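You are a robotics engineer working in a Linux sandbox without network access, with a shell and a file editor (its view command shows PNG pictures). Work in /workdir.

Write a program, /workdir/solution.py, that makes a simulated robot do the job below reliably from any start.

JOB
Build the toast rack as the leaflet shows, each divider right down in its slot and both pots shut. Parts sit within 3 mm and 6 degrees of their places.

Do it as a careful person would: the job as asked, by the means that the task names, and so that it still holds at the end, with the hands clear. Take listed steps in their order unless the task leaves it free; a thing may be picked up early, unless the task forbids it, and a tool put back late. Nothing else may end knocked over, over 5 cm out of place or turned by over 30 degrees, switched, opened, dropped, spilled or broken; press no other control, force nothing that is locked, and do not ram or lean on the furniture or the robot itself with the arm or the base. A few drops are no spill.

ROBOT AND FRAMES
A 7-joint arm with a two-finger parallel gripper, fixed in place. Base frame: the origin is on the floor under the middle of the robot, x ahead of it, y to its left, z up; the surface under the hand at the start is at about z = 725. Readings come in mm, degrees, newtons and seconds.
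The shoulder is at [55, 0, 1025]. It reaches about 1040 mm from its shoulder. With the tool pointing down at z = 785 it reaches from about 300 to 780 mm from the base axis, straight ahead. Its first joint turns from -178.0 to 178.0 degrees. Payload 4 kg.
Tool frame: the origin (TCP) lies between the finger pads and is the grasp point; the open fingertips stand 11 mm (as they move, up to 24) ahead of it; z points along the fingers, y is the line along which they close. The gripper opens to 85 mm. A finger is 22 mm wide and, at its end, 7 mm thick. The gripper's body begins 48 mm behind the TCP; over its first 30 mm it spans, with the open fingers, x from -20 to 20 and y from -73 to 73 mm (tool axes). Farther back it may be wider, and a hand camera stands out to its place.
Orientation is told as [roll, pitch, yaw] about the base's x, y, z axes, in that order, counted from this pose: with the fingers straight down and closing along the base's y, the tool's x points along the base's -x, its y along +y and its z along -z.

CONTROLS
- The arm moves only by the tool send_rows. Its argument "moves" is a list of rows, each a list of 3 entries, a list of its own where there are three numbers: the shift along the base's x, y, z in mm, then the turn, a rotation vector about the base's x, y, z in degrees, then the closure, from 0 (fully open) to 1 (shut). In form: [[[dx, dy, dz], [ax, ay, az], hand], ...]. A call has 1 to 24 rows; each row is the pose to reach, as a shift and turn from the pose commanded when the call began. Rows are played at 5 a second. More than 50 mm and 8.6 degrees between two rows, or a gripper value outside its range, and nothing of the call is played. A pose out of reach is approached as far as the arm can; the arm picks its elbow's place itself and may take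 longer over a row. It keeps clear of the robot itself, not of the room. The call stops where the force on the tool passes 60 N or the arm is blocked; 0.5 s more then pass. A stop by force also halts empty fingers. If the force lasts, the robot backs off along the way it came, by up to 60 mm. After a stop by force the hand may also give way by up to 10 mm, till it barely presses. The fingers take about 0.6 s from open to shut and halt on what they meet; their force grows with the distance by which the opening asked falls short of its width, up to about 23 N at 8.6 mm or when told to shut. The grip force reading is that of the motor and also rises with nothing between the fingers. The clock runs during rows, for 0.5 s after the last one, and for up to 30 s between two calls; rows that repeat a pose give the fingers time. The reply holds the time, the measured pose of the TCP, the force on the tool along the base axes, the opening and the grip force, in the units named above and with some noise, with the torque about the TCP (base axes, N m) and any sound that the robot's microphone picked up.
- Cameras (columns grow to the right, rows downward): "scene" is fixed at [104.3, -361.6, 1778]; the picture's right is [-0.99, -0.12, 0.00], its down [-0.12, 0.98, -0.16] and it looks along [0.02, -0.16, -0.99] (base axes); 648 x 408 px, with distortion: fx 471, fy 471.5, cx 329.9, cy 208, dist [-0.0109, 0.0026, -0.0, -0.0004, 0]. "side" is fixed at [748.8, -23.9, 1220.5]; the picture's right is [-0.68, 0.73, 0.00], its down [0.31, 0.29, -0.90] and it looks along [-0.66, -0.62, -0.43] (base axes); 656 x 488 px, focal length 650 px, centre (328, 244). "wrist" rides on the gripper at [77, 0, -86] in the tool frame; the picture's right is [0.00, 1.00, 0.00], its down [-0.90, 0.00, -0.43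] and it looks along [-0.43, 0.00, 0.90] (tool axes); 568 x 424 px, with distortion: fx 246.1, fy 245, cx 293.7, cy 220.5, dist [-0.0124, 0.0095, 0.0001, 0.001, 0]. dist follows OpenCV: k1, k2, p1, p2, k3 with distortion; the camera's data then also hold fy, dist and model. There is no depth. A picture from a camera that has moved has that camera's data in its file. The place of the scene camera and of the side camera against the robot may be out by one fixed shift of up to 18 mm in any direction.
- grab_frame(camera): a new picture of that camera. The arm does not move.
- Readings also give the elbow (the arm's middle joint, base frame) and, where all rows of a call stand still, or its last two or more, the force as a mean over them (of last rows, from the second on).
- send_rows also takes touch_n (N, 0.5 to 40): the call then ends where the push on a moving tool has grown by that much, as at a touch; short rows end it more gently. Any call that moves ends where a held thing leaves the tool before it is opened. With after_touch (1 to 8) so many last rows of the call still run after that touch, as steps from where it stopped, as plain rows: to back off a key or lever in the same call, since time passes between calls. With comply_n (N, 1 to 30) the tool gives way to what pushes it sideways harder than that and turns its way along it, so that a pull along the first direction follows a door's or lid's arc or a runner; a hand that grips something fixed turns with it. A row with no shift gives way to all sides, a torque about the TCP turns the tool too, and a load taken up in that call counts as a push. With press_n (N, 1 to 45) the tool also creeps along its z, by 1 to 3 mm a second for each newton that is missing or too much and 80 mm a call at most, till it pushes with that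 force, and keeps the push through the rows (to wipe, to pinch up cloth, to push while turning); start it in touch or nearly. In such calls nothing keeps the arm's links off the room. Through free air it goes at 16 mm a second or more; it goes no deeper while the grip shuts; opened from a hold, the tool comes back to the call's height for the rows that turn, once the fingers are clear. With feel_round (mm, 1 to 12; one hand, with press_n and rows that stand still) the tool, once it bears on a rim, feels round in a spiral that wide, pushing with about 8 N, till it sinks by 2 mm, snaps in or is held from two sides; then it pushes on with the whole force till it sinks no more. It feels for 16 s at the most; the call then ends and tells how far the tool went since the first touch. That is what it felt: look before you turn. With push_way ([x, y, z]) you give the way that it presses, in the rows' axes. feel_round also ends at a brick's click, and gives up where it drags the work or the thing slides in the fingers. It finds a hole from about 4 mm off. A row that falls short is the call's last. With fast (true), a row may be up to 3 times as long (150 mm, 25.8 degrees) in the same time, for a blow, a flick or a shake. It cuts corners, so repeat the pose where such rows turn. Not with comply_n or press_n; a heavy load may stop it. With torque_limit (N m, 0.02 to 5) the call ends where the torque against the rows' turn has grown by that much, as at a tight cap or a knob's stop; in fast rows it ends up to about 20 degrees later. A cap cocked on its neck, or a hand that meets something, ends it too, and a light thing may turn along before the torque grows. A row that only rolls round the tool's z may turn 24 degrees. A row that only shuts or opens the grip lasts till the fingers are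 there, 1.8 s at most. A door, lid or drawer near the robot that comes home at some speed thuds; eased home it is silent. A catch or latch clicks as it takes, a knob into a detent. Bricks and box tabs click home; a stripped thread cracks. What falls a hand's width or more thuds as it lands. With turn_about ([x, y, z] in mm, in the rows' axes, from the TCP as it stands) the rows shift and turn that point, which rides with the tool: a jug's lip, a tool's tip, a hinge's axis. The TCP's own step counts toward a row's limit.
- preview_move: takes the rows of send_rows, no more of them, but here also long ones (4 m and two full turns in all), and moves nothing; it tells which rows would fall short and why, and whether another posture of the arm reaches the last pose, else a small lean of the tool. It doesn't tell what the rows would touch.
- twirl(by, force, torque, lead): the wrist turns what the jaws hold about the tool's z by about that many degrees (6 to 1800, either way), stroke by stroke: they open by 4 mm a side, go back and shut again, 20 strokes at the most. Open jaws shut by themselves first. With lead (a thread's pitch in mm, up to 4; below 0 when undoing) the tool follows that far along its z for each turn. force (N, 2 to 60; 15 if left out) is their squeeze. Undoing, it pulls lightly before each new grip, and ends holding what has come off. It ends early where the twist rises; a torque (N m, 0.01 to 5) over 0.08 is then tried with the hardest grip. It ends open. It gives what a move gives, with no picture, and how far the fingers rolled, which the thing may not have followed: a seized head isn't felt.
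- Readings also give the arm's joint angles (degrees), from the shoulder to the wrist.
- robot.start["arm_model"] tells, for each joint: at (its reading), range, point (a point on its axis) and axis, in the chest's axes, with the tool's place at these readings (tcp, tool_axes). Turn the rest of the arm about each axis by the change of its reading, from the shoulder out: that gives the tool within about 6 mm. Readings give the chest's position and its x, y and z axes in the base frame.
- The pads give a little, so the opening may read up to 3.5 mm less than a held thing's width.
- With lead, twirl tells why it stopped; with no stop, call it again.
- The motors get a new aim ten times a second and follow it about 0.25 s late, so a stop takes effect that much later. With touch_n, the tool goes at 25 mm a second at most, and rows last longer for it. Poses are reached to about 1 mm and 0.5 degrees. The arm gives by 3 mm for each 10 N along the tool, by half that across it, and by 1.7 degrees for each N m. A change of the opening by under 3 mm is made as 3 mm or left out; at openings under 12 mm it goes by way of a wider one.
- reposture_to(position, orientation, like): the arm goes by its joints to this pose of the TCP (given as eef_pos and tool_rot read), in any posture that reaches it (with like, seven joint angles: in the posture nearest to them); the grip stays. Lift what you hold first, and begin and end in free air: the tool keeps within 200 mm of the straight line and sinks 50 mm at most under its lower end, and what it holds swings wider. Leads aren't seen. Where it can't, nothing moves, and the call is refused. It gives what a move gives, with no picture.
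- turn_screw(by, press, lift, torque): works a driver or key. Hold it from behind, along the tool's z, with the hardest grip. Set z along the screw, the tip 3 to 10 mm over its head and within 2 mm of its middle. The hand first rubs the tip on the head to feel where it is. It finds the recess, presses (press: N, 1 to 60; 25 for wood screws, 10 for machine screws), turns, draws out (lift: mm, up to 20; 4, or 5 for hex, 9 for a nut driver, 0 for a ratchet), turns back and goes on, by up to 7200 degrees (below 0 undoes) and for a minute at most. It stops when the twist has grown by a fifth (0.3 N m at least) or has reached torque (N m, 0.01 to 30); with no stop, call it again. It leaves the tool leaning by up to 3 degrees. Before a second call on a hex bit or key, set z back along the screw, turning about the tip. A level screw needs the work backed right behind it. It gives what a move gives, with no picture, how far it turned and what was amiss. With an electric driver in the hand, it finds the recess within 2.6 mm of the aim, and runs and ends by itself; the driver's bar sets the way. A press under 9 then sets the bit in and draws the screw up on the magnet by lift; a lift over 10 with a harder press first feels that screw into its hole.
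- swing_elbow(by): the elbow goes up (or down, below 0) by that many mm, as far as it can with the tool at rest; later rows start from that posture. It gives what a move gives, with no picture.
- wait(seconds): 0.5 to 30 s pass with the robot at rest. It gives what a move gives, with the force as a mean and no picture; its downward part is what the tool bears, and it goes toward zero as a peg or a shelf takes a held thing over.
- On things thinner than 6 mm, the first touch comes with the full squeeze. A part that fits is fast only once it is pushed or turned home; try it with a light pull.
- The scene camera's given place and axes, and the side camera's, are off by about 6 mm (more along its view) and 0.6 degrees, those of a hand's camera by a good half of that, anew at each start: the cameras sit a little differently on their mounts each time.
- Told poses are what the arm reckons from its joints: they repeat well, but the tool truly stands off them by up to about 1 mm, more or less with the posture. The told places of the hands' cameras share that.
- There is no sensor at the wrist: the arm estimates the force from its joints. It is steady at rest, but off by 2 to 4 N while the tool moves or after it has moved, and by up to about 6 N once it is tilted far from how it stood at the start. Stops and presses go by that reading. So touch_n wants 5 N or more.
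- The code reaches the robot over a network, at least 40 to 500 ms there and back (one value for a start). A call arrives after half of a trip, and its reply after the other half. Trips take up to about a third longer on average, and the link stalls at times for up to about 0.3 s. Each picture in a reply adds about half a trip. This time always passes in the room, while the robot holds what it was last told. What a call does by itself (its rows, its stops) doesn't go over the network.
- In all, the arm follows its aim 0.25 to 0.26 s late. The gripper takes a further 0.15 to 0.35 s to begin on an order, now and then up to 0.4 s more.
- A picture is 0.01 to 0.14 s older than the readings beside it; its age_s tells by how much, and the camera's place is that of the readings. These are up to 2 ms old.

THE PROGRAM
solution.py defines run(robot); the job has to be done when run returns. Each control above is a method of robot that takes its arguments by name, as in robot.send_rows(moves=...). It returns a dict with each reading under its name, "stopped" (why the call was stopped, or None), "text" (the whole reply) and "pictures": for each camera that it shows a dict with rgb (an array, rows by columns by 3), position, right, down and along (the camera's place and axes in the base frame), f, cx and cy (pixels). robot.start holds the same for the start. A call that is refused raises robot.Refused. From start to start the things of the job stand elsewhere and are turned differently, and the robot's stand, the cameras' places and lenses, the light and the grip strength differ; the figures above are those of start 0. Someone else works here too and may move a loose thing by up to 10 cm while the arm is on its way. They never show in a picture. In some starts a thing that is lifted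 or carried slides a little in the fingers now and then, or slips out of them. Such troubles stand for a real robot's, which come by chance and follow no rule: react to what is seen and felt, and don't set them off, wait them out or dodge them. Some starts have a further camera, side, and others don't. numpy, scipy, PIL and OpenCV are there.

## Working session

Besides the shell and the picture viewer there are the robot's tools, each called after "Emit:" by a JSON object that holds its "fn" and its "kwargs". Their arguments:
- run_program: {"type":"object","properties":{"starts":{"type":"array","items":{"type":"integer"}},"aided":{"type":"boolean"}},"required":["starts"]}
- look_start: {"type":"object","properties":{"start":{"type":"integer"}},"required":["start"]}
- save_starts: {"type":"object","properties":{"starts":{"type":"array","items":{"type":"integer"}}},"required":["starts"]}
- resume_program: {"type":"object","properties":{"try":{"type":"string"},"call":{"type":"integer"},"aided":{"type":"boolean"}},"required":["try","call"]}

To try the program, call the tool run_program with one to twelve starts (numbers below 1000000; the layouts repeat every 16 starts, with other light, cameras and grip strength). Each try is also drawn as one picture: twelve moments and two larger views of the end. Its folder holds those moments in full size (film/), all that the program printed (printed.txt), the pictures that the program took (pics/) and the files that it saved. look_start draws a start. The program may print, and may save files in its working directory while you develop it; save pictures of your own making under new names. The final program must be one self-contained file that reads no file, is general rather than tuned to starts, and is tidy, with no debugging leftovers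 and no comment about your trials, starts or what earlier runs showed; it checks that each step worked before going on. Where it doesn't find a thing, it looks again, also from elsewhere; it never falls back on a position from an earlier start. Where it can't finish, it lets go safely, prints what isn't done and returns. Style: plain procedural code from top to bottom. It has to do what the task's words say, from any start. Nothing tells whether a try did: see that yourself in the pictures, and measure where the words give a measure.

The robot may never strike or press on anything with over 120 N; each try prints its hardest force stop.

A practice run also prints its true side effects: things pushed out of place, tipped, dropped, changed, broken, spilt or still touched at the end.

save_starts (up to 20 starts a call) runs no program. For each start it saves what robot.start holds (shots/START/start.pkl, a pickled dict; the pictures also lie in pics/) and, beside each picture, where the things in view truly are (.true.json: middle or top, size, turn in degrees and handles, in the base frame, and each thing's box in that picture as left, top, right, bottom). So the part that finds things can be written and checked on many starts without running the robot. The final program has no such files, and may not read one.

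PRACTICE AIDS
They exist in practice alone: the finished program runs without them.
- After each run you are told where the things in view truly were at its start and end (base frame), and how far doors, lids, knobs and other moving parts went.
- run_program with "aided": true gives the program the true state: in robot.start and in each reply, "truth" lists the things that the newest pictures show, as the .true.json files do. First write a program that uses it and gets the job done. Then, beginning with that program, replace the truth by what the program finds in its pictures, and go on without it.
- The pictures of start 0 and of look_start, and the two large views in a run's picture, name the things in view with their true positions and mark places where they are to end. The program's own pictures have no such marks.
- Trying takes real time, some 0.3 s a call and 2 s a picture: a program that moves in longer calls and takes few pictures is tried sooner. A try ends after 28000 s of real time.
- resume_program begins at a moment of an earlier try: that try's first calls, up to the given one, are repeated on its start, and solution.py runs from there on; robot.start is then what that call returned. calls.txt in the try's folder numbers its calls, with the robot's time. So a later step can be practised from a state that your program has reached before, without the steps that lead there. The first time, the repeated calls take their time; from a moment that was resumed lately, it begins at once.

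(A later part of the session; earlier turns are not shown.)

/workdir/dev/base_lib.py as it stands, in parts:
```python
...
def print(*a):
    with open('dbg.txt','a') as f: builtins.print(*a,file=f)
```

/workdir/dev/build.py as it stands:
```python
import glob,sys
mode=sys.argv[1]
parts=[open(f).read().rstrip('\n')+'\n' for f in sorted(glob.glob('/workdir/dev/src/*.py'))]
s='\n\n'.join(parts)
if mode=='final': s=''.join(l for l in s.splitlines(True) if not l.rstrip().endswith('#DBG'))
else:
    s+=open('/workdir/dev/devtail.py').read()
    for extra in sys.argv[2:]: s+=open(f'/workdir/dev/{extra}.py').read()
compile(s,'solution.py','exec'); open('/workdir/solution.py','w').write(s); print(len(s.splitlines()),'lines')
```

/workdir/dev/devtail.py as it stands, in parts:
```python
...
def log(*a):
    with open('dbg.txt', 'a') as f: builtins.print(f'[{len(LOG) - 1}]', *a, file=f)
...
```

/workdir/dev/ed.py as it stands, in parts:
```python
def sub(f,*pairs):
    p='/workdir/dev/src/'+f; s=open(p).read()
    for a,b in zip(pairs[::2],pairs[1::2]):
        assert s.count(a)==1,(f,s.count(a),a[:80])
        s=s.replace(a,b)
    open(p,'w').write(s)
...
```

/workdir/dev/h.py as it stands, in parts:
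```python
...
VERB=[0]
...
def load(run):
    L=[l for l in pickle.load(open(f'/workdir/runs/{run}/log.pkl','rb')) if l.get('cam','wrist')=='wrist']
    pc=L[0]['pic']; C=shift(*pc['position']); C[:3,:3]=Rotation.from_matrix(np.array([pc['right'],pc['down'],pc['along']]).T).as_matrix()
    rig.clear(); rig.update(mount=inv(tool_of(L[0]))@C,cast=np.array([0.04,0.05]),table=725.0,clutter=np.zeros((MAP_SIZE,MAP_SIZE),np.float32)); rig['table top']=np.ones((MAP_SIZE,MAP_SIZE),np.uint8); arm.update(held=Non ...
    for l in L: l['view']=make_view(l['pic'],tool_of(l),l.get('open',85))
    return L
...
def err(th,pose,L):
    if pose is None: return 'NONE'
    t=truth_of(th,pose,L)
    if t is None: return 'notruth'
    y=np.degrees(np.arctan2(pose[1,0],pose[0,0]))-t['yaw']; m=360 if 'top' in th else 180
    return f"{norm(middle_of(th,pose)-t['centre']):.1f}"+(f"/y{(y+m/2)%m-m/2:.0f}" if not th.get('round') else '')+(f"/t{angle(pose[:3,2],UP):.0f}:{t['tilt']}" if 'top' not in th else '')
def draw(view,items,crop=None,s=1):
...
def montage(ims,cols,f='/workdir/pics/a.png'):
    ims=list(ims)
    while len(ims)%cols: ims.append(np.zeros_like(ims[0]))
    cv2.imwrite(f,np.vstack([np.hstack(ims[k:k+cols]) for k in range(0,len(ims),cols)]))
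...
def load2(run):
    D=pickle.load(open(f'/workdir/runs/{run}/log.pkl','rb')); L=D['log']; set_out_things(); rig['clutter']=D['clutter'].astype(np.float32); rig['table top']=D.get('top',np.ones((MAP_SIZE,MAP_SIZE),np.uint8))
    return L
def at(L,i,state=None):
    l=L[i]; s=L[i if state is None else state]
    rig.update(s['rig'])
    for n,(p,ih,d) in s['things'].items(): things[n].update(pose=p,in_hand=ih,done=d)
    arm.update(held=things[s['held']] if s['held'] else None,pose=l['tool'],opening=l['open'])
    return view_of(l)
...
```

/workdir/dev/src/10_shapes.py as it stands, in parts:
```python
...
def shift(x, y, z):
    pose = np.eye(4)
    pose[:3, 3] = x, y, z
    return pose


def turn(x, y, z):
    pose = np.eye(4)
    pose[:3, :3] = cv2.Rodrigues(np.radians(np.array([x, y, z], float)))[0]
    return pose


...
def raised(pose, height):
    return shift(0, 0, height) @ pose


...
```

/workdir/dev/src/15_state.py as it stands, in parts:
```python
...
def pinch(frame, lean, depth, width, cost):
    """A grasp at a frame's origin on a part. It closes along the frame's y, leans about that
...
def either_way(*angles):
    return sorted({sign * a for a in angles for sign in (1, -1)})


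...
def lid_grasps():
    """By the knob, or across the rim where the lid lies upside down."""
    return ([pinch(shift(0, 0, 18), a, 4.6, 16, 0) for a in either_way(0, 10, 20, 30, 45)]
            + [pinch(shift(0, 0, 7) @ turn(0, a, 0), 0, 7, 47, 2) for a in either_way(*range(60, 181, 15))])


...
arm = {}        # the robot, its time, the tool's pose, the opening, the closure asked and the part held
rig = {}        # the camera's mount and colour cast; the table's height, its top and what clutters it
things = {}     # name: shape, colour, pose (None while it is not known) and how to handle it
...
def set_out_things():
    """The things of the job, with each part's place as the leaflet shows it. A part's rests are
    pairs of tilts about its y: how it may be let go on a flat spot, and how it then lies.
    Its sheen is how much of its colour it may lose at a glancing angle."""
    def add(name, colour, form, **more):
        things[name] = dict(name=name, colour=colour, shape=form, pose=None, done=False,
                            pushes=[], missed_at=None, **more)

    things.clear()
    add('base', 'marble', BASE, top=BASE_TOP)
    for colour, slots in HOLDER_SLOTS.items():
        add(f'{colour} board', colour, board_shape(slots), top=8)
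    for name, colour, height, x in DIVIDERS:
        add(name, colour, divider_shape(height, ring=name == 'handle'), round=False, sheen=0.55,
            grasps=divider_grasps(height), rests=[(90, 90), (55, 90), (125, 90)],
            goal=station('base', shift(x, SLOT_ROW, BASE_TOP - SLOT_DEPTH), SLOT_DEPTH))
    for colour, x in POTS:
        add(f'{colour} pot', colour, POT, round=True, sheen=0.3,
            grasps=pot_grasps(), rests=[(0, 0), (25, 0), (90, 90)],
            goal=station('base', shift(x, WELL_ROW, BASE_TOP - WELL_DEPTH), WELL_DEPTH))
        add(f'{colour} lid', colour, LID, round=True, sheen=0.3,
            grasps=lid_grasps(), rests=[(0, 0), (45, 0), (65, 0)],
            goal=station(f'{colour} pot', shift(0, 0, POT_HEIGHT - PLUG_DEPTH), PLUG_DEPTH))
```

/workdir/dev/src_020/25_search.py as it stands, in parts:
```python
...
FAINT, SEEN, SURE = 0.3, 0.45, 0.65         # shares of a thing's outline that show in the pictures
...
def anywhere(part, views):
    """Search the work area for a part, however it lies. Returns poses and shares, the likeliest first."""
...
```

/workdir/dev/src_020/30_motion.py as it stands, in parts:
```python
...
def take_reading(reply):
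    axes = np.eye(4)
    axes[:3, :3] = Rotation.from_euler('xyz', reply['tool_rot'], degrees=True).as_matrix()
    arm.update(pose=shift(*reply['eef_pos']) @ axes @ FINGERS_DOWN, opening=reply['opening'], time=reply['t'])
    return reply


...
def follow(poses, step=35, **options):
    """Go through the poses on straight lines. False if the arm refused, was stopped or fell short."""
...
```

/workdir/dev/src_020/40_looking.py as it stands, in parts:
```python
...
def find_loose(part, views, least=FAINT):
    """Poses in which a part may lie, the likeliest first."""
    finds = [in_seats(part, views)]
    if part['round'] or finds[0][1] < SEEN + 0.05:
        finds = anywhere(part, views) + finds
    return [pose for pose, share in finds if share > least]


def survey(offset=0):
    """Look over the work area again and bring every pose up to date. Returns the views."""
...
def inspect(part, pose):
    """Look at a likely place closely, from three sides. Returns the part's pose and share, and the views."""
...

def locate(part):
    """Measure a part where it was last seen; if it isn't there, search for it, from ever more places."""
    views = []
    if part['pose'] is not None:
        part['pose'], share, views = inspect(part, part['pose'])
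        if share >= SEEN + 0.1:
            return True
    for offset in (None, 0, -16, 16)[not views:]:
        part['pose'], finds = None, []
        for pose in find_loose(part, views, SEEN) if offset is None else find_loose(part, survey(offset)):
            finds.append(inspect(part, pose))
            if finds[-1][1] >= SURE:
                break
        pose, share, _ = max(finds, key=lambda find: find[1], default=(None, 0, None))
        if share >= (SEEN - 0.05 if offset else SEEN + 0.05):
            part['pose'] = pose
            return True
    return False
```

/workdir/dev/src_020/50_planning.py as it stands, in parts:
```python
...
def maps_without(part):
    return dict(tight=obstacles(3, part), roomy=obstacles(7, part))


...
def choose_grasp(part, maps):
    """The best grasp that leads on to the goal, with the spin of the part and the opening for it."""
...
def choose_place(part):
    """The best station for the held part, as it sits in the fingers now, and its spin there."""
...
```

View /workdir/pics/a.png

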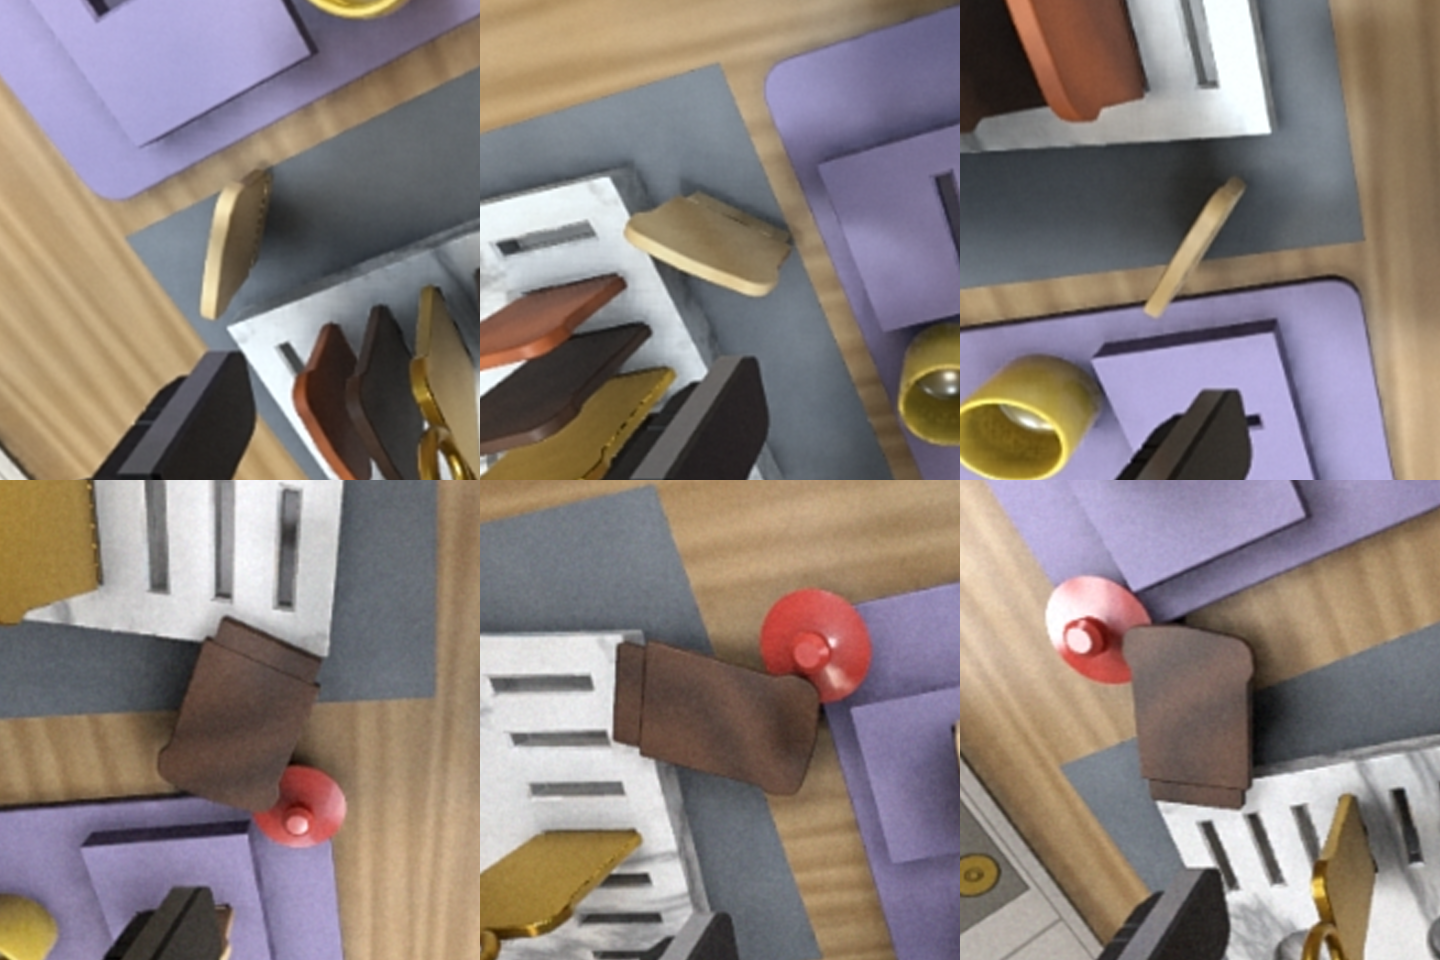

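```bash
cd /workdir/runs; awk -F'[][]' '($2>=100 && $2<=112) || ($2>=128 && $2<=142) || ($2>=176 && $2<=215)' 021_start54/dbg.txt | grep -vE "search|confirm" | cut -c1-200 | head -80; cd ../dev;  export OMP_NUM_THREADS=1 OPENBLAS_NUM_THREADS=1; cat > z15.py <<'E'
from h import *
ims=[]
for run,idx,c in (('021_start54',(101,102,103,128,129,130),(125,-528,770)),):
    L=load2(run)
    for i in idx:
        v=at(L,i); ims.append(draw(v,[],(np.array(c,float),400),2.2))
montage(ims,3)
E
python z15.py
```

```text
[100]    inspect yellow lid [  -3.3 -822.9  762.8] [ 1. -0.  0.] 0.27 <[-127.3 -295.9   -5.2] t89:180>
[103]    inspect yellow lid [ 124.3 -527.1  770.8] [ 0.  0. -1.] 0.75 <[ 0.3 -0.1  2.8] t180:180>
[103]    grasps yellow lid False 0 []
[103]    grasps yellow lid True 0 []
[103]    push 2.9 180 [ 162.4 -510.1  799.7] [  0.    0.  177.6]
[103]    halt 1074.1 stopped in row 12: the force on the tool changed by as much  [15.6 -0.2  4.2] [1.3, 0.6, 0.7] 
[103] -- yellow lid False
[106]    inspect yellow lid [ 117.8 -528.5  771.6] [-0.1 -0.  -1. ] 0.74 <[-0.2  0.5  3.6] t175:176>
[106]    grasps yellow lid False 0 []
[106]    grasps yellow lid True 0 []
[106]    push 1.9 210 [ 157.1 -505.7  799.3] [  0.    0.  177.7]
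[106]    halt 1137.5 stopped in row 10: the force on the tool changed by as much  [22.5 12.6  1.4] [1.2, -0.8, -0.5] 
[106] -- yellow lid False
[109]    inspect yellow lid [ 115.8 -530.2  771.8] [-0.1 -0.  -1. ] 0.75 <[-0.2 -0.2  3.8] t175:175>
[109]    grasps yellow lid False 0 []
[109]    grasps yellow lid True 0 []
[109]    push 1.9 240 [ 149.8 -505.5  799.1] [  0.    0.  178.5]
[109]    halt 1202.1 stopped in row 11: the force on the tool changed by as much  [13.1 17.1  3.9] [2.0, -0.3, -0.8] 
[109] -- yellow lid False
[112]    inspect yellow lid [ 118.1 -529.9  771.2] [-0.1 -0.  -1. ] 0.76 <[0.1 0.1 3.2] t176:176>
[112]    grasps yellow lid False 0 []
[112]    grasps yellow lid True 0 []
[112]    push 2.9 330 [  79.2 -506.9  800.8] [  0.   0. 182.]
[112]    halt 1267.4 stopped in row 15: the force on the tool changed by as much  [-7.9  0.8  4.3] [-1.2, -0.1, 0.5] 
[112] -- yellow lid False
[130]    inspect yellow lid [ 127.9 -528.3  771.3] [ 0. -0. -1.] 0.72 <[-0.1 -0.3  3.3] t179:178>
[130]    grasps yellow lid False 0 []
[130]    grasps yellow lid True 0 []
[130]    push 5.9 210 [ 167.3 -505.8  800.3] [  0.    0.  177.7]
[130]    halt 1647.9 stopped in row 14: the force on the tool changed by as much  [12.2  4.4  3.8] [1.9, 0.8, -0.7] 
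[130] -- yellow lid False
[133]    inspect yellow lid [ 120.2 -530.4  771.4] [-0. -0. -1.] 0.76 <[ 0.2 -0.4  3.4] t177:177>
[133]    grasps yellow lid False 0 []
[133]    grasps yellow lid True 0 []
[133]    push 4.8 120 [ 153.9 -554.6  799.7] [  0.    0.  179.2]
[133]    halt 1705.5 None [ 3.3 -2.3  5.5] [4.2, -1.7, 7.7] [-54.7, 50.7, 48.2, 92.1, -43.8, 57.0, 36.7]
[133]    halt 1707.1 None [-2.5  2.2 -4.5] [0.9, -0.1, -1.2] [-53.8, 47.3, 50.3, 90.1, -39.9, 62.0, 33.8]
[133] -- red lid False
[136]    inspect red lid [-105.8 -441.6  747.3] [0. 0. 1.] 0.68 <[0.2 0.4 2.3] t0:0>
[136]    blocked
[139]    check handle 0.76 [0.2 0.3] <[0.4 0.5 0.6] t0:0>
[139]    check left tall divider 0.79 [0.2 0.2] <[-0.1  0.1  0.8] t0:0>
[139]    check right tall divider 0.82 [0.3 0.2] <[-0.5 -0.3  0.9] t0:0>
[139]    check left medium divider 0.8 [0.2 0.3] <[ 0.4 -0.   1.2] t0:0>
[139]    check right medium divider 0.79 [0.3 0.1] <[0.  0.3 1.5] t0:0>
[139]    check left low divider 0.74 [0.3 0.1] <[ 0.4 -0.3  0.6] t0:0>
[139]    check right low divider 0.83 [0.2 0.2] <[-0.7  0.5  1. ] t0:0>
[139]    check yellow pot 0.83 [0.6 0. ] <[0.1 0.3 1.1] t0:0>
[139]    check red pot 0.28 [0.7 0.2] <[0.  0.8 1. ] t0:0>
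[139] -- red pot False
[142]    inspect red pot [ 125.6 -527.4  755. ] [-0.  0. -1.] 0.32 <[-0.4  0.6  1. ] t180:0>
[178]    inspect red pot [ -15.8 -813.7  756.3] [ 0.2 -1.   0.2] 0.26 <[-141.8 -285.7    2.3] t81:0>
[178] -- yellow lid False
[181]    inspect yellow lid [ 122.7 -525.   770.8] [-0.  0. -1.] 0.72 <[-0.3  0.   2.8] t178:178>
[181]    grasps yellow lid False 0 []
[181]    grasps yellow lid True 1 [17.2]
[181]    grasp 17.2 22 [ 23.9 -53.4 106.3] 67
[182]    gripped 46.8 47 [-0.5  0.6 -0.3]
[182]    place 11.4 purple board [ -0.  -71.2  26.6] [0.  0.9 0.4] [-55.   -0.5 206.3]
[183]    grip 0.25 0.37 3 7 [ 0.  -0.   0.1] [ 0.1 -0.1 -0.1] | [-8.5  0.2 12.5] [-0.  -2.2 -1.1] <[0.2 2.2 1.2] t65:65> <[  0.   -2.9 -13.6] t67:65>
[184]    grip 0.24 0.38 2 8 [ 0.  -0.1  0.1] [ 0.1 -0.2 -0.1] | [-8.3  0.1 12.2] [ 0.3 -2.8 -0.7] <[0.2 2.2 1.1] t65:65> <[  0.3  -2.7 -13.5] t68:65>
[184]    place 11.7 purple board [ -0.  -71.2  26.6] [0.  0.9 0.4] [-57.8  -0.2 205.7]
[185]    grip 0.38 0.39 8 9 [-8.3  0.1 12.2] [ 0.4 -2.9 -0.9] | [-9.5  0.1 12.8] [ 0.7 -7.3 -1.1] <[  0.2  -4.  -14. ] t65:62> <[  0.4  -3.3 -16.5] t69:62>
[185]    lowered -10.2 [-0.1 -0.7] 46.8
[185] -- yellow lid False
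[188]    inspect yellow lid [-190.3 -526.5  759.3] [ 1.  -0.1  0.1] 0.18 <[ -0.3 -29.5  14.3] t86:0>
[191]    inspect yellow lid [-189.5 -496.4  747.2] [-0. -0.  1.] 0.69 <[0.5 0.6 2.2] t0:0>
[191]    grasps yellow lid False 196 [0. 0. 0. 0.]
[191]    grasp 0.0 4 [  0.   -0.  178.9] 36
[192]    gripped 16.0 16 [ 0.   0.  -0.5]
[192]    place 0.0 yellow pot [ 0.   0.  29.5] [0. 0. 1.] [ -0.1  -0.1 183.8]
[193]    grip 0.78 0.78 43 44 [ 0.1  0.  -0. ] [-0.1 -0.   0. ] | [ 0.3  0.  -0.4] [-0.1 -0.   0. ] <[-0.1  0.4  2.2] t0:0> <[-0.1  0.2  2.6] t0:0>
[194]    grip 0.76 0.76 36 37 [ 0.  0. -0.] [-0.   0.3  0. ] | [ 0.4 -0.  -0.7] [-0.4  0.5  0. ] <[0.1 0.2 2.1] t1:0> <[ 0.1 -0.3  2.7] t1:0>
[195]    grip 0.79 0.75 37 37 [ 0.1 -0.  -0.1] [-0.   0.2  0. ] | [ 0.6 -0.  -0.9] [-0.2  0.2  0. ] <[ 0.6 -0.1  1.8] t0:0> <[ 0.6 -0.7  2.7] t0:0>
[196]    grip 0.81 0.79 37 38 [ 0.1  0.  -0.1] [-0.1  0.4  0. ] | [ 0.6 -0.  -0.9] [-0.2  0.4  0. ] <[0.3 0.5 1.9] t0:0> <[0.3 0.  2.7] t0:0>
[196]    halt 2233.0 stopped in row 8: the force on the tool changed by as much a [ 0.3 -0.6 11.4] [1.2, 0.4, -0.2] 
[196]    lowered 1.4 [ 0.3 -0.6] 16.0
[197]    home 0.69 46 47 <[0.3 0.5 1.1] t0:0> <[ 0.3 -0.4  2.8] t0:0>
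[200]    check handle 0.74 [0.3 0.3] <[0.3 0.4 0.4] t0:0>
[200]    check left tall divider 0.77 [0.1 0.2] <[-0.2  0.1  0.6] t0:0>
```

View /workdir/pics/a.png

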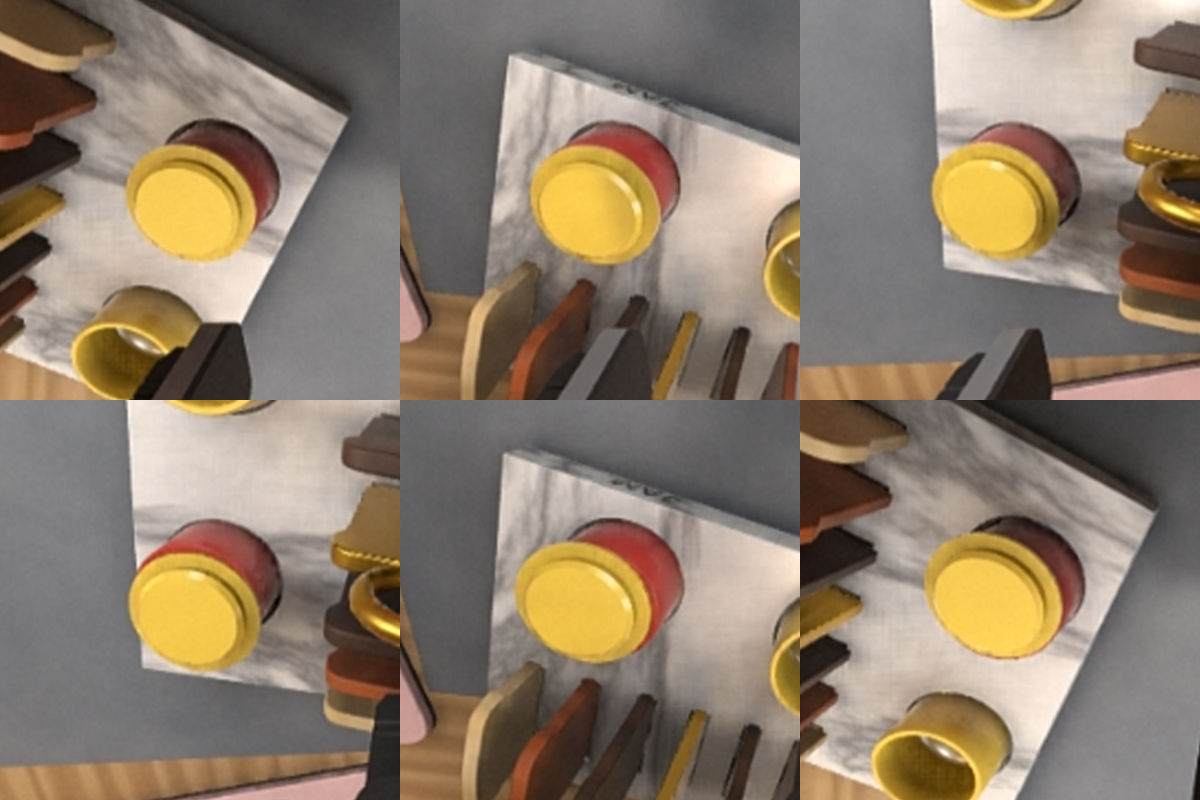

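```bash
cd /workdir/dev; export OMP_NUM_THREADS=1 OPENBLAS_NUM_THREADS=1; cat devtail.py; cat x_feel.py; cat > z16.py <<'E'
from h import *
for run,name,trip in (('021_start51','left low divider',[(70,71,72),(43,44,45),(55,56,57)]),('021_start48','left tall divider',[(24,25,26),(27,28,29),(36,37,38),(156,157,158),(168,169,170),(21,22,23)])):
    L=load2(run)
    for idx in trip:
        V=[at(L,k,idx[-1]) for k in idx]; p=things[name]; p['pose']=None; t0=time.time()
        F=anywhere(p,V)
        print(run,idx,[(err(p,q,[L[k] for k in idx]),round(s,2)) for q,s in F],round(time.time()-t0,1))
E
python z16.py
```

```text
# ================================================================ dev only
import builtins, pickle, time, traceback
np.set_printoptions(suppress=True, linewidth=250, precision=1)
LOG = []
TN = {'base': 'toast rack base', 'pink board': 'pink prep board', 'purple board': 'purple prep board', 'handle': 'brass ring handle', 'yellow pot': 'yellow butter pot', 'red pot': 'red jam pot', 'yellow lid': 'yellow pot lid', 'red lid': 'red pot lid'}
for s_ in ('left', 'right'):
    TN[s_ + ' tall divider'] = 'tall walnut divider'; TN[s_ + ' medium divider'] = 'medium cherry divider'; TN[s_ + ' low divider'] = 'low maple divider'
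def log(*a):
    with open('dbg.txt', 'a') as f: builtins.print(f'[{len(LOG) - 1}]', *a, file=f)
def record(reply):
    pic = dict(reply['pictures']['wrist']); pic['rgb'] = cv2.imencode('.png', pic['rgb'])[1]
    LOG.append(dict(pic=pic, tool=arm['pose'], open=arm['opening'], truth=reply.get('truth'), held=arm['held'] and arm['held']['name'],
                    rig={k: v for k, v in rig.items() if k not in ('clutter', 'table top')},
                    things={n: (t['pose'], t.get('in_hand'), t['done']) for n, t in things.items()}))
def check(th, pose):
    if pose is None: return 'NONE'
    c = middle_of(th, pose); ts = [t for l in LOG[-9 if len(LOG) < 10 else -1:] for t in l['truth'] or [] if t['name'] == TN[th['name']]]
    if not ts: return ''
    t = min(ts, key=lambda t: norm(c - t['centre']))
    return f"<{c - t['centre']} t{angle(pose[:3, 2], UP):.0f}:{t['tilt']}>"
_run = run
def run(robot):
    t0 = time.time(); c0 = time.process_time()
    try: _run(robot)
    except BaseException:
        log(traceback.format_exc()); raise
    finally:
        log('real', round(time.time() - t0), 'cpu', round(time.process_time() - c0))
        pickle.dump(dict(log=LOG, clutter=rig['clutter'].astype(np.uint16), top=rig['table top'], end={n: (t['pose'], t['done']) for n, t in things.items()}), open('log.pkl', 'wb'))


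def run(robot):
    arm.update(robot=robot, closure=1.0, held=None); take_reading(robot.start); p0 = arm['pose']
    def tell(tag, r):
        take_reading(r); print(tag, 'moved', (arm['pose'] - p0)[:3, 3].round(1), turn_between(p0, arm['pose']).round(1), r['contact_force'], r['opening'], r['t'], '|', str(r['stopped'])[:200])
    tell('start', robot.wait(seconds=0.5))
    r = robot.send_rows(moves=rows_to([arm['pose']] * 3), press_n=10, feel_round=3, push_way=[0, 0, -1]); tell('feel', r)
    print(r['text'][:500])
    tell('after', robot.wait(seconds=0.5))
    set_opening(arm['opening'] + 11); follow([raised(arm['pose'], 45)], 15)
021_start51 (70, 71, 72) [('1.3/y-1/t0:0', np.float64(0.79)), ('194.8/y42/t51:0', np.float64(0.38)), ('208.4/y44/t47:0', np.float64(0.34)), ('130.9/y-47/t90:0', np.float64(0.13))] 7.2
021_start51 (43, 44, 45) [('24.4/y1/t35:0', np.float64(0.36)), ('170.3/y51/t55:0', np.float64(0.28)), ('151.7/y-84/t90:0', np.float64(0.09)), ('160.9/y-48/t99:0', np.float64(0.18))] 5.4
021_start51 (55, 56, 57) [('213.3/y90/t137:0', np.float64(0.36)), ('255.4/y87/t131:0', np.float64(0.19)), ('256.1/y-83/t90:0', np.float64(0.18)), ('156.7/y-8/t38:0', np.float64(0.0))] 6.1
021_start48 (24, 25, 26) [('1.4/y16/t92:92', np.float64(0.83))] 2.9
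021_start48 (27, 28, 29) [('1.3/y-1/t92:92', np.float64(0.79))] 2.8
021_start48 (36, 37, 38) [('1.3/y20/t92:92', np.float64(0.81))] 2.8
021_start48 (156, 157, 158) [('10.8/y5/t79:103', np.float64(0.52))] 3.1
021_start48 (168, 169, 170) [('1.2/y-0/t103:103', np.float64(0.72))] 3.1
021_start48 (21, 22, 23) [('76.0/y3/t94:0', np.float64(0.44)), ('38.9/y3/t19:0', np.float64(0.26)), ('99.3/y1/t91:0', np.float64(0.0)), ('219.4/y-15/t72:0', np.float64(0.0))] 7.5
```

```bash
cd /workdir/dev; export OMP_NUM_THREADS=1 OPENBLAS_NUM_THREADS=1; cat ed.py; python - <<'E'
s=open('src/40_looking.py').read()
a=s.index('def locate(part):')
s=s[:a]+'''def pursue(part, leads):
    """Inspect likely poses in turn; where the part isn't plainly there, go by what those close views show.
    Returns the best pose and its share."""
    finds = [(None, 0)]
    for lead in leads:
        pose, share, views = inspect(part, lead)
        finds.append((pose, share))
        if views and share < SEEN + 0.1:
            finds += [inspect(part, pose)[:2] for pose in find_loose(part, views, SEEN)[:1]]
        if max(share for _, share in finds) >= SURE:
            break
    return max(finds, key=lambda find: find[1])


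def locate(part):
    """Measure a part where it was last seen; if it isn't there, search for it, from ever more places."""
    pose, share = pursue(part, [] if part['pose'] is None else [part['pose']])
    part['pose'] = pose if share >= SEEN + 0.05 else None
    for offset, least in ((0, SEEN + 0.05), (-16, SEEN - 0.05), (16, SEEN - 0.05)):
        if part['pose'] is None:
            pose, share = pursue(part, find_loose(part, survey(offset)))
            part['pose'] = pose if share >= least else None
    return part['pose'] is not None
'''
open('src/40_looking.py','w').write(s)
from ed import *
sub('10_shapes.py','''    """By the knob, or across the rim where the lid lies upside down."""
    return ([pinch(shift(0, 0, 18), a, 4.6, 16, 0) for a in either_way(0, 10, 20, 30, 45)]
            + [pinch(shift(0, 0, 7) @ turn(0, a, 0), 0, 7, 47, 2) for a in either_way(*range(60, 181, 15))])''',
'''    """By the knob, or across the rim or the plug where the lid lies upside down."""
    return ([pinch(shift(0, 0, 18), a, 4.6, 16, 0) for a in either_way(0, 10, 20, 30, 45)]
            + [pinch(shift(0, 0, 7) @ turn(0, a, 0), 0, 7, 47, 2) for a in either_way(*range(60, 181, 15))]
            + [pinch(turn(0, 180, 0), a, 6, 39, 6) for a in either_way(0, 20, 35)])''')
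sub('15_state.py',"rests=[(0, 0), (45, 0), (65, 0)]","rests=[(0, 0), (45, 0), (65, 0), (137, 137)]")
E
cat > z17.py <<'E'
from h import *
VERB[0]=1
def passable(t): return True
import h
h.passable=passable
L=load2('021_start54')
for i in (103,106,109,130,133):
    at(L,i,i+1); p=things['yellow lid']; maps=maps_without(p); t0=time.time(); c=choose_grasp(p,maps); print(time.time()-t0)
    if c:
        p['in_hand']=c[0]['in_hand']; arm.update(held=p,opening=c[0]['width']); choose_place(p); arm['held']=None
E
python z17.py
```

```text
def sub(f,*pairs):
    p='/workdir/dev/src/'+f; s=open(p).read()
    for a,b in zip(pairs[::2],pairs[1::2]):
        assert s.count(a)==1,(f,s.count(a),a[:80])
        s=s.replace(a,b)
    open(p,'w').write(s)
def between(f,a,b,new):
    p='/workdir/dev/src/'+f; s=open(p).read(); i=s.index(a); j=s.index(b,i+1) if b else len(s)
    open(p,'w').write(s[:i]+new+s[j:])
   grasps yellow lid False 0 []
   grasps yellow lid True 0 []
23.844560861587524
   grasps yellow lid False 0 []
   grasps yellow lid True 0 []
35.749128103256226
   grasps yellow lid False 0 []
   grasps yellow lid True 0 []
26.85287880897522
   grasps yellow lid False 0 []
   grasps yellow lid True 0 []
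25.178635835647583
   grasps yellow lid False 0 []
   grasps yellow lid True 0 []
34.178617000579834Traceback (most recent call last):
  File "<stdin>", line 29, in <module>
  File "/workdir/dev/ed.py", line 4, in sub
    assert s.count(a)==1,(f,s.count(a),a[:80])
           ^^^^^^^^^^^^^
AssertionError: ('10_shapes.py', 0, '    """By the knob, or across the rim where the lid lies upside down."""\n    ret')
```

```bash
cd /workdir/dev; export OMP_NUM_THREADS=1 OPENBLAS_NUM_THREADS=1; grep -l "def lid_grasps" src/*; python - <<'E'
from ed import *
sub('15_state.py','''    """By the knob, or across the rim where the lid lies upside down."""
    return ([pinch(shift(0, 0, 18), a, 4.6, 16, 0) for a in either_way(0, 10, 20, 30, 45)]
            + [pinch(shift(0, 0, 7) @ turn(0, a, 0), 0, 7, 47, 2) for a in either_way(*range(60, 181, 15))])''',
'''    """By the knob, or across the rim or the plug where the lid lies upside down."""
    return ([pinch(shift(0, 0, 18), a, 4.6, 16, 0) for a in either_way(0, 10, 20, 30, 45)]
            + [pinch(shift(0, 0, 7) @ turn(0, a, 0), 0, 7, 47, 2) for a in either_way(*range(60, 181, 15))]
            + [pinch(turn(0, 180, 0), a, 6, 39, 6) for a in either_way(0, 20)])''')
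sub('15_state.py',"rests=[(0, 0), (45, 0), (65, 0)]","rests=[(0, 0), (45, 0), (65, 0), (137, 137)]")
E
python z17.py
```

```text
src/15_state.py
   grasps yellow lid False 0 []
   grasps yellow lid True 50 [27.93 27.95 27.95 27.95]
   grasp 27.9 29 [-18.07   7.63 149.84] 59
34.590003490448
   place 21.5 pink board [ 15.77 -52.68  29.73] [ 0.34 -0.59 -0.73] [ 17.81  14.59 189.44]
   grasps yellow lid False 0 []
   grasps yellow lid True 50 [27.78 27.79 27.82 27.87]
   grasp 27.8 27 [  7.29 -13.82 106.58] 59
34.8595085144043
   place 21.5 pink board [ 27.32 -64.23  29.73] [-0.59  0.34 -0.73] [ -8.1  -21.51 221.11]
   grasps yellow lid False 0 []
   grasps yellow lid True 48 [27.76 27.76 27.78 27.81]
   grasp 27.8 27 [  9.06 -12.08 115.11] 59
29.0403048992157
   place 21.5 pink board [ 27.32 -64.23  29.73] [-0.59  0.34 -0.73] [ -8.1  -21.51 221.11]
   grasps yellow lid False 0 []
   grasps yellow lid True 48 [27.91 27.91 27.91 27.91]
   grasp 27.9 27 [  8.42  17.18 235.92] 59
31.24496817588806
   place 21.5 pink board [ 27.32 -64.23  29.73] [-0.59  0.34 -0.73] [ -8.1  -21.51 221.11]
   grasps yellow lid False 0 []
   grasps yellow lid True 50 [27.83 27.83 27.84 27.84]
   grasp 27.8 27 [  9.82 -14.04 118.  ] 59
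30.51044201850891
   place 21.5 pink board [ 27.32 -64.23  29.73] [-0.59  0.34 -0.73] [ -8.1  -21.51 221.11]
```

```bash
cd /workdir/dev; cat > x_mid.py <<'E'


# ---- resume in the middle of a try: start afresh from there
_start_up = start_up
def start_up(robot):
    r = robot.wait(seconds=0.5)
    pics = {c: robot.grab_frame(camera=c)['pictures'][c] for c in ('wrist', 'scene')}
    class Wrap:
        start = dict(r, pictures=pics)
        def __getattr__(self, n): return getattr(robot, n)
    _start_up(Wrap())
    follow([raised(arm['pose'], 60)])
E
python build.py dev x_mid; for r in 54 48 51; do grep -E "chaos|abandon" ../runs/021_start$r/dbg.txt | cut -c1-120; done; for r in 54:88 48:14 51:30; do grep -n grab_frame ../runs/021_start${r%:*}/calls.txt | sed -n "$((${r#*:}+1))p" | cut -c1-150; done
```

```text
1689 lines
[13]    chaos left tall divider 15 33 [ 201.4 -542.6  858.7]
[14]    abandon left tall divider 0.0
[41]    chaos left low divider 14 16 [  24.  -423.   871.3]
[42]    abandon left low divider 0.0
[87]    chaos yellow lid 11 18 [ 147.  -461.5  917.4]
[88]    abandon yellow lid 0.0
[13]    chaos left tall divider 16 19 [  30.3 -632.3  948. ]
[14]    abandon left tall divider 0.0
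[51]    chaos right tall divider 14 18 [  69.8 -589.7  953.6]
[52]    abandon right tall divider 0.0
[71]    chaos right medium divider 6 20 [ 303.4 -627.4  872.7]
[72]    abandon right medium divider 0.0
[29]    chaos left low divider 8 16 [-106.4 -628.2  836.1]
[30]    abandon left low divider 0.0
[82]    chaos right low divider 13 16 [   9.9 -503.3  869.9]
[83]    abandon right low divider 0.0
[104]    chaos yellow pot 11 15 [  18.9 -604.3  908.6]
[105]    abandon yellow pot 0.0
450:450 927.4 s grab_frame
71:71 163.1 s grab_frame
176:176 349.2 s grab_frame
```

Emit:
{"fn": "resume_program", "kwargs": {"try": "021_start54", "call": 450, "aided": true}}

```text
start 54: the program ran to its end; ended at 1756 s after 390 calls; force stops 0; side effects: none; picture: runs/022_start54/film.png
truly, at the start (base frame, mm): toast rack base middle [91.0, -476.0, 735.0], turned -13.0 degrees; brass ring handle middle [-188.0, -655.0, 800.0], turned -179.0 degrees; tall walnut divider middle [400.0, -615.0, 780.0], turned -171.0 degrees; tall walnut divider middle [305.0, -630.0, 780.0], turned -171.0 degrees; medium cherry divider middle [447.0, -607.0, 772.0], turned -171.0 degrees; medium cherry divider middle [-236.0, -655.0, 772.0], turned -179.0 degrees; low maple divider middle [352.0, -622.0, 765.0], turned -171.0 degrees; low maple divider middle [-140.0, -654.0, 765.0], turned -179.0 degrees; yellow butter pot middle [-122.0, -533.0, 751.0], turned 127.0 degrees; yellow pot lid middle [345.0, -394.0, 744.0], turned -77.0 degrees; red jam pot middle [314.0, -523.0, 751.0], turned 60.0 degrees; red pot lid middle [-106.0, -442.0, 745.0], turned -28.0 degrees
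truly, at the end (base frame, mm): toast rack base middle [91.0, -476.0, 735.0], turned -13.0 degrees; brass ring handle middle [99.0, -441.0, 797.0], turned -13.0 degrees; tall walnut divider middle [124.0, -446.0, 777.0], turned -13.0 degrees; tall walnut divider middle [75.0, -435.0, 777.0], turned -13.0 degrees; medium cherry divider middle [148.0, -452.0, 769.0], turned -13.0 degrees; medium cherry divider middle [50.0, -429.0, 769.0], turned -13.0 degrees; low maple divider middle [173.0, -458.0, 762.0], turned -13.0 degrees; low maple divider middle [26.0, -423.0, 762.0], turned 167.0 degrees; yellow butter pot middle [38.0, -507.0, 754.0], turned 141.0 degrees; yellow pot lid middle [124.0, -527.0, 768.0], turned -104.0 degrees; red jam pot middle [125.0, -528.0, 754.0], turned 32.0 degrees; red pot lid middle [-106.0, -442.0, 745.0], turned -28.0 degrees; purple prep board middle [-188.0, -585.0, 736.0], turned -179.0 degrees; pink prep board middle [365.0, -549.0, 736.0], turned -171.0 degrees
Not done: yellow pot, red pot, yellow lid, red lid.
```

Emit:
{"fn": "resume_program", "kwargs": {"try": "021_start48", "call": 71, "aided": true}}

```text
start 48: the program ran to its end; ended at 1206 s after 491 calls; force stops 0; side effects: none; picture: runs/023_start48/film.png
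truly, at the start (base frame, mm): toast rack base middle [55.0, -612.0, 735.0], turned 80.0 degrees; brass ring handle middle [-219.0, -606.0, 800.0], turned -180.0 degrees; tall walnut divider middle [352.0, -655.0, 780.0], turned -176.0 degrees; tall walnut divider middle [256.0, -661.0, 780.0], turned -176.0 degrees; medium cherry divider middle [400.0, -652.0, 772.0], turned -176.0 degrees; medium cherry divider middle [-267.0, -607.0, 772.0], turned -180.0 degrees; low maple divider middle [304.0, -658.0, 765.0], turned -176.0 degrees; low maple divider middle [-171.0, -606.0, 765.0], turned -180.0 degrees; yellow butter pot middle [-180.0, -510.0, 751.0], turned -49.0 degrees; yellow pot lid middle [387.0, -435.0, 745.0], turned -26.0 degrees; red jam pot middle [263.0, -471.0, 751.0], turned 157.0 degrees; red pot lid middle [-114.0, -672.0, 745.0], turned 165.0 degrees; purple prep board middle [-219.0, -536.0, 736.0], turned -180.0 degrees
truly, at the end (base frame, mm): toast rack base middle [55.0, -612.0, 735.0], turned 80.0 degrees; brass ring handle middle [19.0, -606.0, 797.0], turned -100.0 degrees; tall walnut divider middle [15.0, -631.0, 777.0], turned -100.0 degrees; tall walnut divider middle [23.0, -581.0, 777.0], turned -100.0 degrees; medium cherry divider middle [27.0, -557.0, 769.0], turned 81.0 degrees; medium cherry divider middle [10.0, -655.0, 769.0], turned -100.0 degrees; low maple divider middle [31.0, -532.0, 762.0], turned 80.0 degrees; low maple divider middle [6.0, -680.0, 762.0], turned -100.0 degrees; yellow butter pot middle [88.0, -664.0, 754.0], turned 35.0 degrees; yellow pot lid middle [88.0, -665.0, 778.0], turned -57.0 degrees; red jam pot middle [104.0, -575.0, 754.0], turned -159.0 degrees; red pot lid middle [104.0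, -576.0, 778.0], turned -175.0 degrees; purple prep board middle [-220.0, -536.0, 736.0], turned -180.0 degrees; pink prep board middle [323.0, -587.0, 736.0], turned -176.0 degrees
The toast rack is built.
```

Emit:
{"fn": "resume_program", "kwargs": {"try": "021_start51", "call": 176, "aided": true}}

```text
start 51: the program ran to its end; ended at 1254 s after 422 calls; force stops 0; side effects: none; picture: runs/024_start51/film.png
truly, at the start (base frame, mm): toast rack base middle [20.0, -574.0, 735.0], turned 88.0 degrees; brass ring handle middle [-240.0, -611.0, 800.0], turned -179.0 degrees; tall walnut divider middle [313.0, -578.0, 780.0], turned -172.0 degrees; tall walnut divider middle [218.0, -592.0, 780.0], turned -172.0 degrees; medium cherry divider middle [361.0, -572.0, 772.0], turned -172.0 degrees; medium cherry divider middle [-288.0, -612.0, 772.0], turned -179.0 degrees; low maple divider middle [266.0, -585.0, 765.0], turned -172.0 degrees; low maple divider middle [-192.0, -610.0, 765.0], turned -179.0 degrees; yellow butter pot middle [-170.0, -537.0, 751.0], turned -71.0 degrees; yellow pot lid middle [202.0, -363.0, 743.0], turned -79.0 degrees; red jam pot middle [214.0, -488.0, 751.0], turned 18.0 degrees; red pot lid middle [-365.0, -426.0, 742.0], turned 110.0 degrees; pink prep board middle [280.0, -512.0, 736.0], turned -172.0 degrees
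truly, at the end (base frame, mm): toast rack base middle [20.0, -574.0, 735.0], turned 88.0 degrees; brass ring handle middle [-17.0, -573.0, 797.0], turned -92.0 degrees; tall walnut divider middle [-15.0, -548.0, 777.0], turned 88.0 degrees; tall walnut divider middle [-17.0, -598.0, 777.0], turned 88.0 degrees; medium cherry divider middle [-14.0, -523.0, 769.0], turned 88.0 degrees; medium cherry divider middle [-18.0, -623.0, 769.0], turned 88.0 degrees; low maple divider middle [-14.0, -498.0, 762.0], turned 88.0 degrees; low maple divider middle [-20.0, -647.0, 762.0], turned -92.0 degrees; yellow butter pot middle [60.0, -621.0, 754.0], turned 29.0 degrees; yellow pot lid middle [60.0, -622.0, 778.0], turned -60.0 degrees; red jam pot middle [64.0, -531.0, 754.0], turned 80.0 degrees; red pot lid middle [64.0, -532.0, 778.0], turned 154.0 degrees; pink prep board middle [280.0, -512.0, 736.0], turned -172.0 degrees; purple prep board middle [-242.0, -541.0, 736.0], turned -179.0 degrees
The toast rack is built.
```

```bash
cd /workdir/dev; python sm.py 022 | cut -c1-900; python sm.py 023 | cut -c1-700;python sm.py 024 | cut -c1-700; grep -vE "confirm|search" ../runs/022_start54/dbg.txt | grep -vE "divider|handle" | cut -c1-170 | head -70
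```

```text
022_start54  |8:H i.77 |11:LTD i.85 |14:RTD i.81 |17:LMD i.82 |20:RMD i.82 |23:LLD i.74 |26:RLD i.85 |29:YP i.68 |32:RP i.33 i.19 |59:YP i.68 |62:RP i.31 i.26 |89:YP i.68 |92:RP i.19 real 632 cpu 154
023_start48  |8:H i.81 |11:LTD SPARE L-0.1 ;14 i.85 L-0.1 |21:RTD i.39 i.34 i.78 SPARE L-3.8 ;38 i.86 ;42 i.23 i.85 L-0.4 |53:LMD L-1.4 |57:RMD L0.1 |61:LLD L-3.6 |66:RLD L-0.7 |70:YP i.77 L0.5 |77:RP i.85 L0.1 |84:YL i.8 L1.0 |91:RL i.74 L1.6 real 912 cpu 233
024_start51  |8:H i.83 |11:LTD i.79 |14:RTD i.78 |17:LMD i.86 |20:RMD i.8 |23:LLD i.39 i.49 i.24 i.4 i.3 i.0 i.3 i.31 i.12 i.82 L0.3 |69:RLD L-0.6 |73:YP i.78 L0.6 |80:RP i.86 L0.3 |88:YL i.84 L1.3 |96:RL i.74 L1.3 real 697 cpu 195
[5] flat pink board [ 363.3 -552.3  724.4] 0.6372780607413427 2
[5] flat purple board [-192.1 -587.1  725.1] 0.7020003669525596 4
[5] calibration [-1.8 -1.3 -0.4  0.   0.  -0.1 -0.2 -0.6  0.1 -0.2 -0.3  0.3] 723.9578620615964
[5] flat base [  90.8 -477.4  723.7] 0.4922420159178133 6
[8] calibration [-0.1  1.4  0.9 -0.   0.   0.   0.3  0.1 -0.3 -0.1 -0.1 -0.1] 724.6486468730626
[8] found yellow pot <[ 83.5 -20.4   7.2] t164:0>
[8] found red pot <[-230.5   82.8   -1.4] t164:0>
[8] found yellow lid <[-87.   20.1  -3.6] t140:180>
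[8] found red lid <[  77.9 -382.7   14.5] t34:0>
[29] -- yellow pot False
[32]    inspect yellow pot [ 123.9 -527.4  758.5] [-0.1 -0.1 -1. ] 0.68 <[ 85.9 -20.4   4.5] t174:0>
[32]    blocked
[32] -- red pot False
[35]    inspect red pot [-105.7 -444.2  752.6] [ 0.   0.2 -1. ] 0.33 <[-230.7   83.8   -1.4] t166:0>
[44]    inspect red pot [-105.3 -443.2  750.2] [ 0.  0. -1.] 0.19 <[-230.3   84.8   -3.8] t180:0>
[59] -- yellow pot False
[62]    inspect yellow pot [ 124.1 -527.7  758.5] [-0.1 -0.1 -1. ] 0.68 <[ 86.1 -20.7   4.5] t174:0>
[62]    blocked
[62] -- red pot False
[71]    inspect red pot [-108.1 -443.6  753.6] [ 0.2  0.2 -1. ] 0.31 <[-233.1   84.4   -0.4] t164:0>
[80]    inspect red pot [-107.6 -436.5  746.1] [ 0.2 -0.5 -0.9] 0.26 <[-232.6   91.5   -7.9] t150:0>
[89] -- yellow pot False
[92]    inspect yellow pot [ 123.9 -527.8  758.6] [-0.  -0.1 -1. ] 0.68 <[ 85.9 -20.8   4.6] t174:0>
[92]    blocked
[92] -- red pot False
[101]    inspect red pot [-105.6 -442.1  750. ] [ 0.  0. -1.] 0.19 <[-230.6   85.9   -4. ] t180:0>
[116] real 632 cpu 154
```

```bash
cd /workdir/dev; cat > mkstate.py <<'E'
import pickle,sys,base64,zlib,numpy as np
D=pickle.load(open(f'/workdir/runs/{sys.argv[1]}/log.pkl','rb')); l=D['log'][int(sys.argv[2])]
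S=dict(rig=l['rig'],things=l['things'],clutter=D['clutter'],top=D['top'])
open('x_state.py','w').write(f'''

STATE = {base64.b64encode(zlib.compress(pickle.dumps(S)))!r}
def start_up(robot):
    import base64, zlib
    S = pickle.loads(zlib.decompress(base64.b64decode(STATE)))
    arm.update(robot=robot, closure=1.0, held=None); take_reading(robot.start); set_out_things()
    rig.update(S['rig'], clutter=S['clutter'].astype(np.float32)); rig['table top'] = S['top']
    for n, (p, ih, d) in S['things'].items(): things[n].update(pose=p, done=d)
def find_furniture(): return []
def find_parts(views): pass
''')
print({n:(None if p is None else p[:3,3].round(),d) for n,(p,ih,d) in l['things'].items() if 'lid' in n or 'pot' in n})
E
python mkstate.py 021_start54 89; python build.py dev x_state
```

```text
{'yellow pot': (array([  37., -506.,  737.]), True), 'yellow lid': (None, False), 'red pot': (array([ 125., -527.,  737.]), True), 'red lid': (array([-106., -442.,  734.]), False)}
1688 lines
```

Emit:
{"fn": "resume_program", "kwargs": {"try": "021_start54", "call": 450, "aided": true}}

```text
start 54: the program ran to its end; ended at 3448 s after 862 calls; force stops 0; side effects: none; picture: runs/025_start54/film.png
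truly, at the start (base frame, mm): toast rack base middle [91.0, -476.0, 735.0], turned -13.0 degrees; brass ring handle middle [-188.0, -655.0, 800.0], turned -179.0 degrees; tall walnut divider middle [400.0, -615.0, 780.0], turned -171.0 degrees; tall walnut divider middle [305.0, -630.0, 780.0], turned -171.0 degrees; medium cherry divider middle [447.0, -607.0, 772.0], turned -171.0 degrees; medium cherry divider middle [-236.0, -655.0, 772.0], turned -179.0 degrees; low maple divider middle [352.0, -622.0, 765.0], turned -171.0 degrees; low maple divider middle [-140.0, -654.0, 765.0], turned -179.0 degrees; yellow butter pot middle [-122.0, -533.0, 751.0], turned 127.0 degrees; yellow pot lid middle [345.0, -394.0, 744.0], turned -77.0 degrees; red jam pot middle [314.0, -523.0, 751.0], turned 60.0 degrees; red pot lid middle [-106.0, -442.0, 745.0], turned -28.0 degrees
truly, at the end (base frame, mm): toast rack base middle [91.0, -476.0, 735.0], turned -13.0 degrees; brass ring handle middle [99.0, -441.0, 797.0], turned -13.0 degrees; tall walnut divider middle [124.0, -446.0, 777.0], turned -13.0 degrees; tall walnut divider middle [75.0, -435.0, 777.0], turned -13.0 degrees; medium cherry divider middle [148.0, -452.0, 769.0], turned -13.0 degrees; medium cherry divider middle [50.0, -429.0, 769.0], turned -13.0 degrees; low maple divider middle [173.0, -458.0, 762.0], turned -13.0 degrees; low maple divider middle [26.0, -423.0, 762.0], turned 167.0 degrees; yellow butter pot middle [38.0, -507.0, 754.0], turned 141.0 degrees; yellow pot lid middle [129.0, -533.0, 768.0], turned -34.0 degrees; red jam pot middle [125.0, -528.0, 754.0], turned 37.0 degrees; red pot lid middle [-106.0, -442.0, 745.0], turned -28.0 degrees; purple prep board middle [-188.0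, -585.0, 736.0], turned -179.0 degrees; pink prep board middle [365.0, -549.0, 736.0], turned -171.0 degrees
Not done: red pot, yellow lid, red lid.
```

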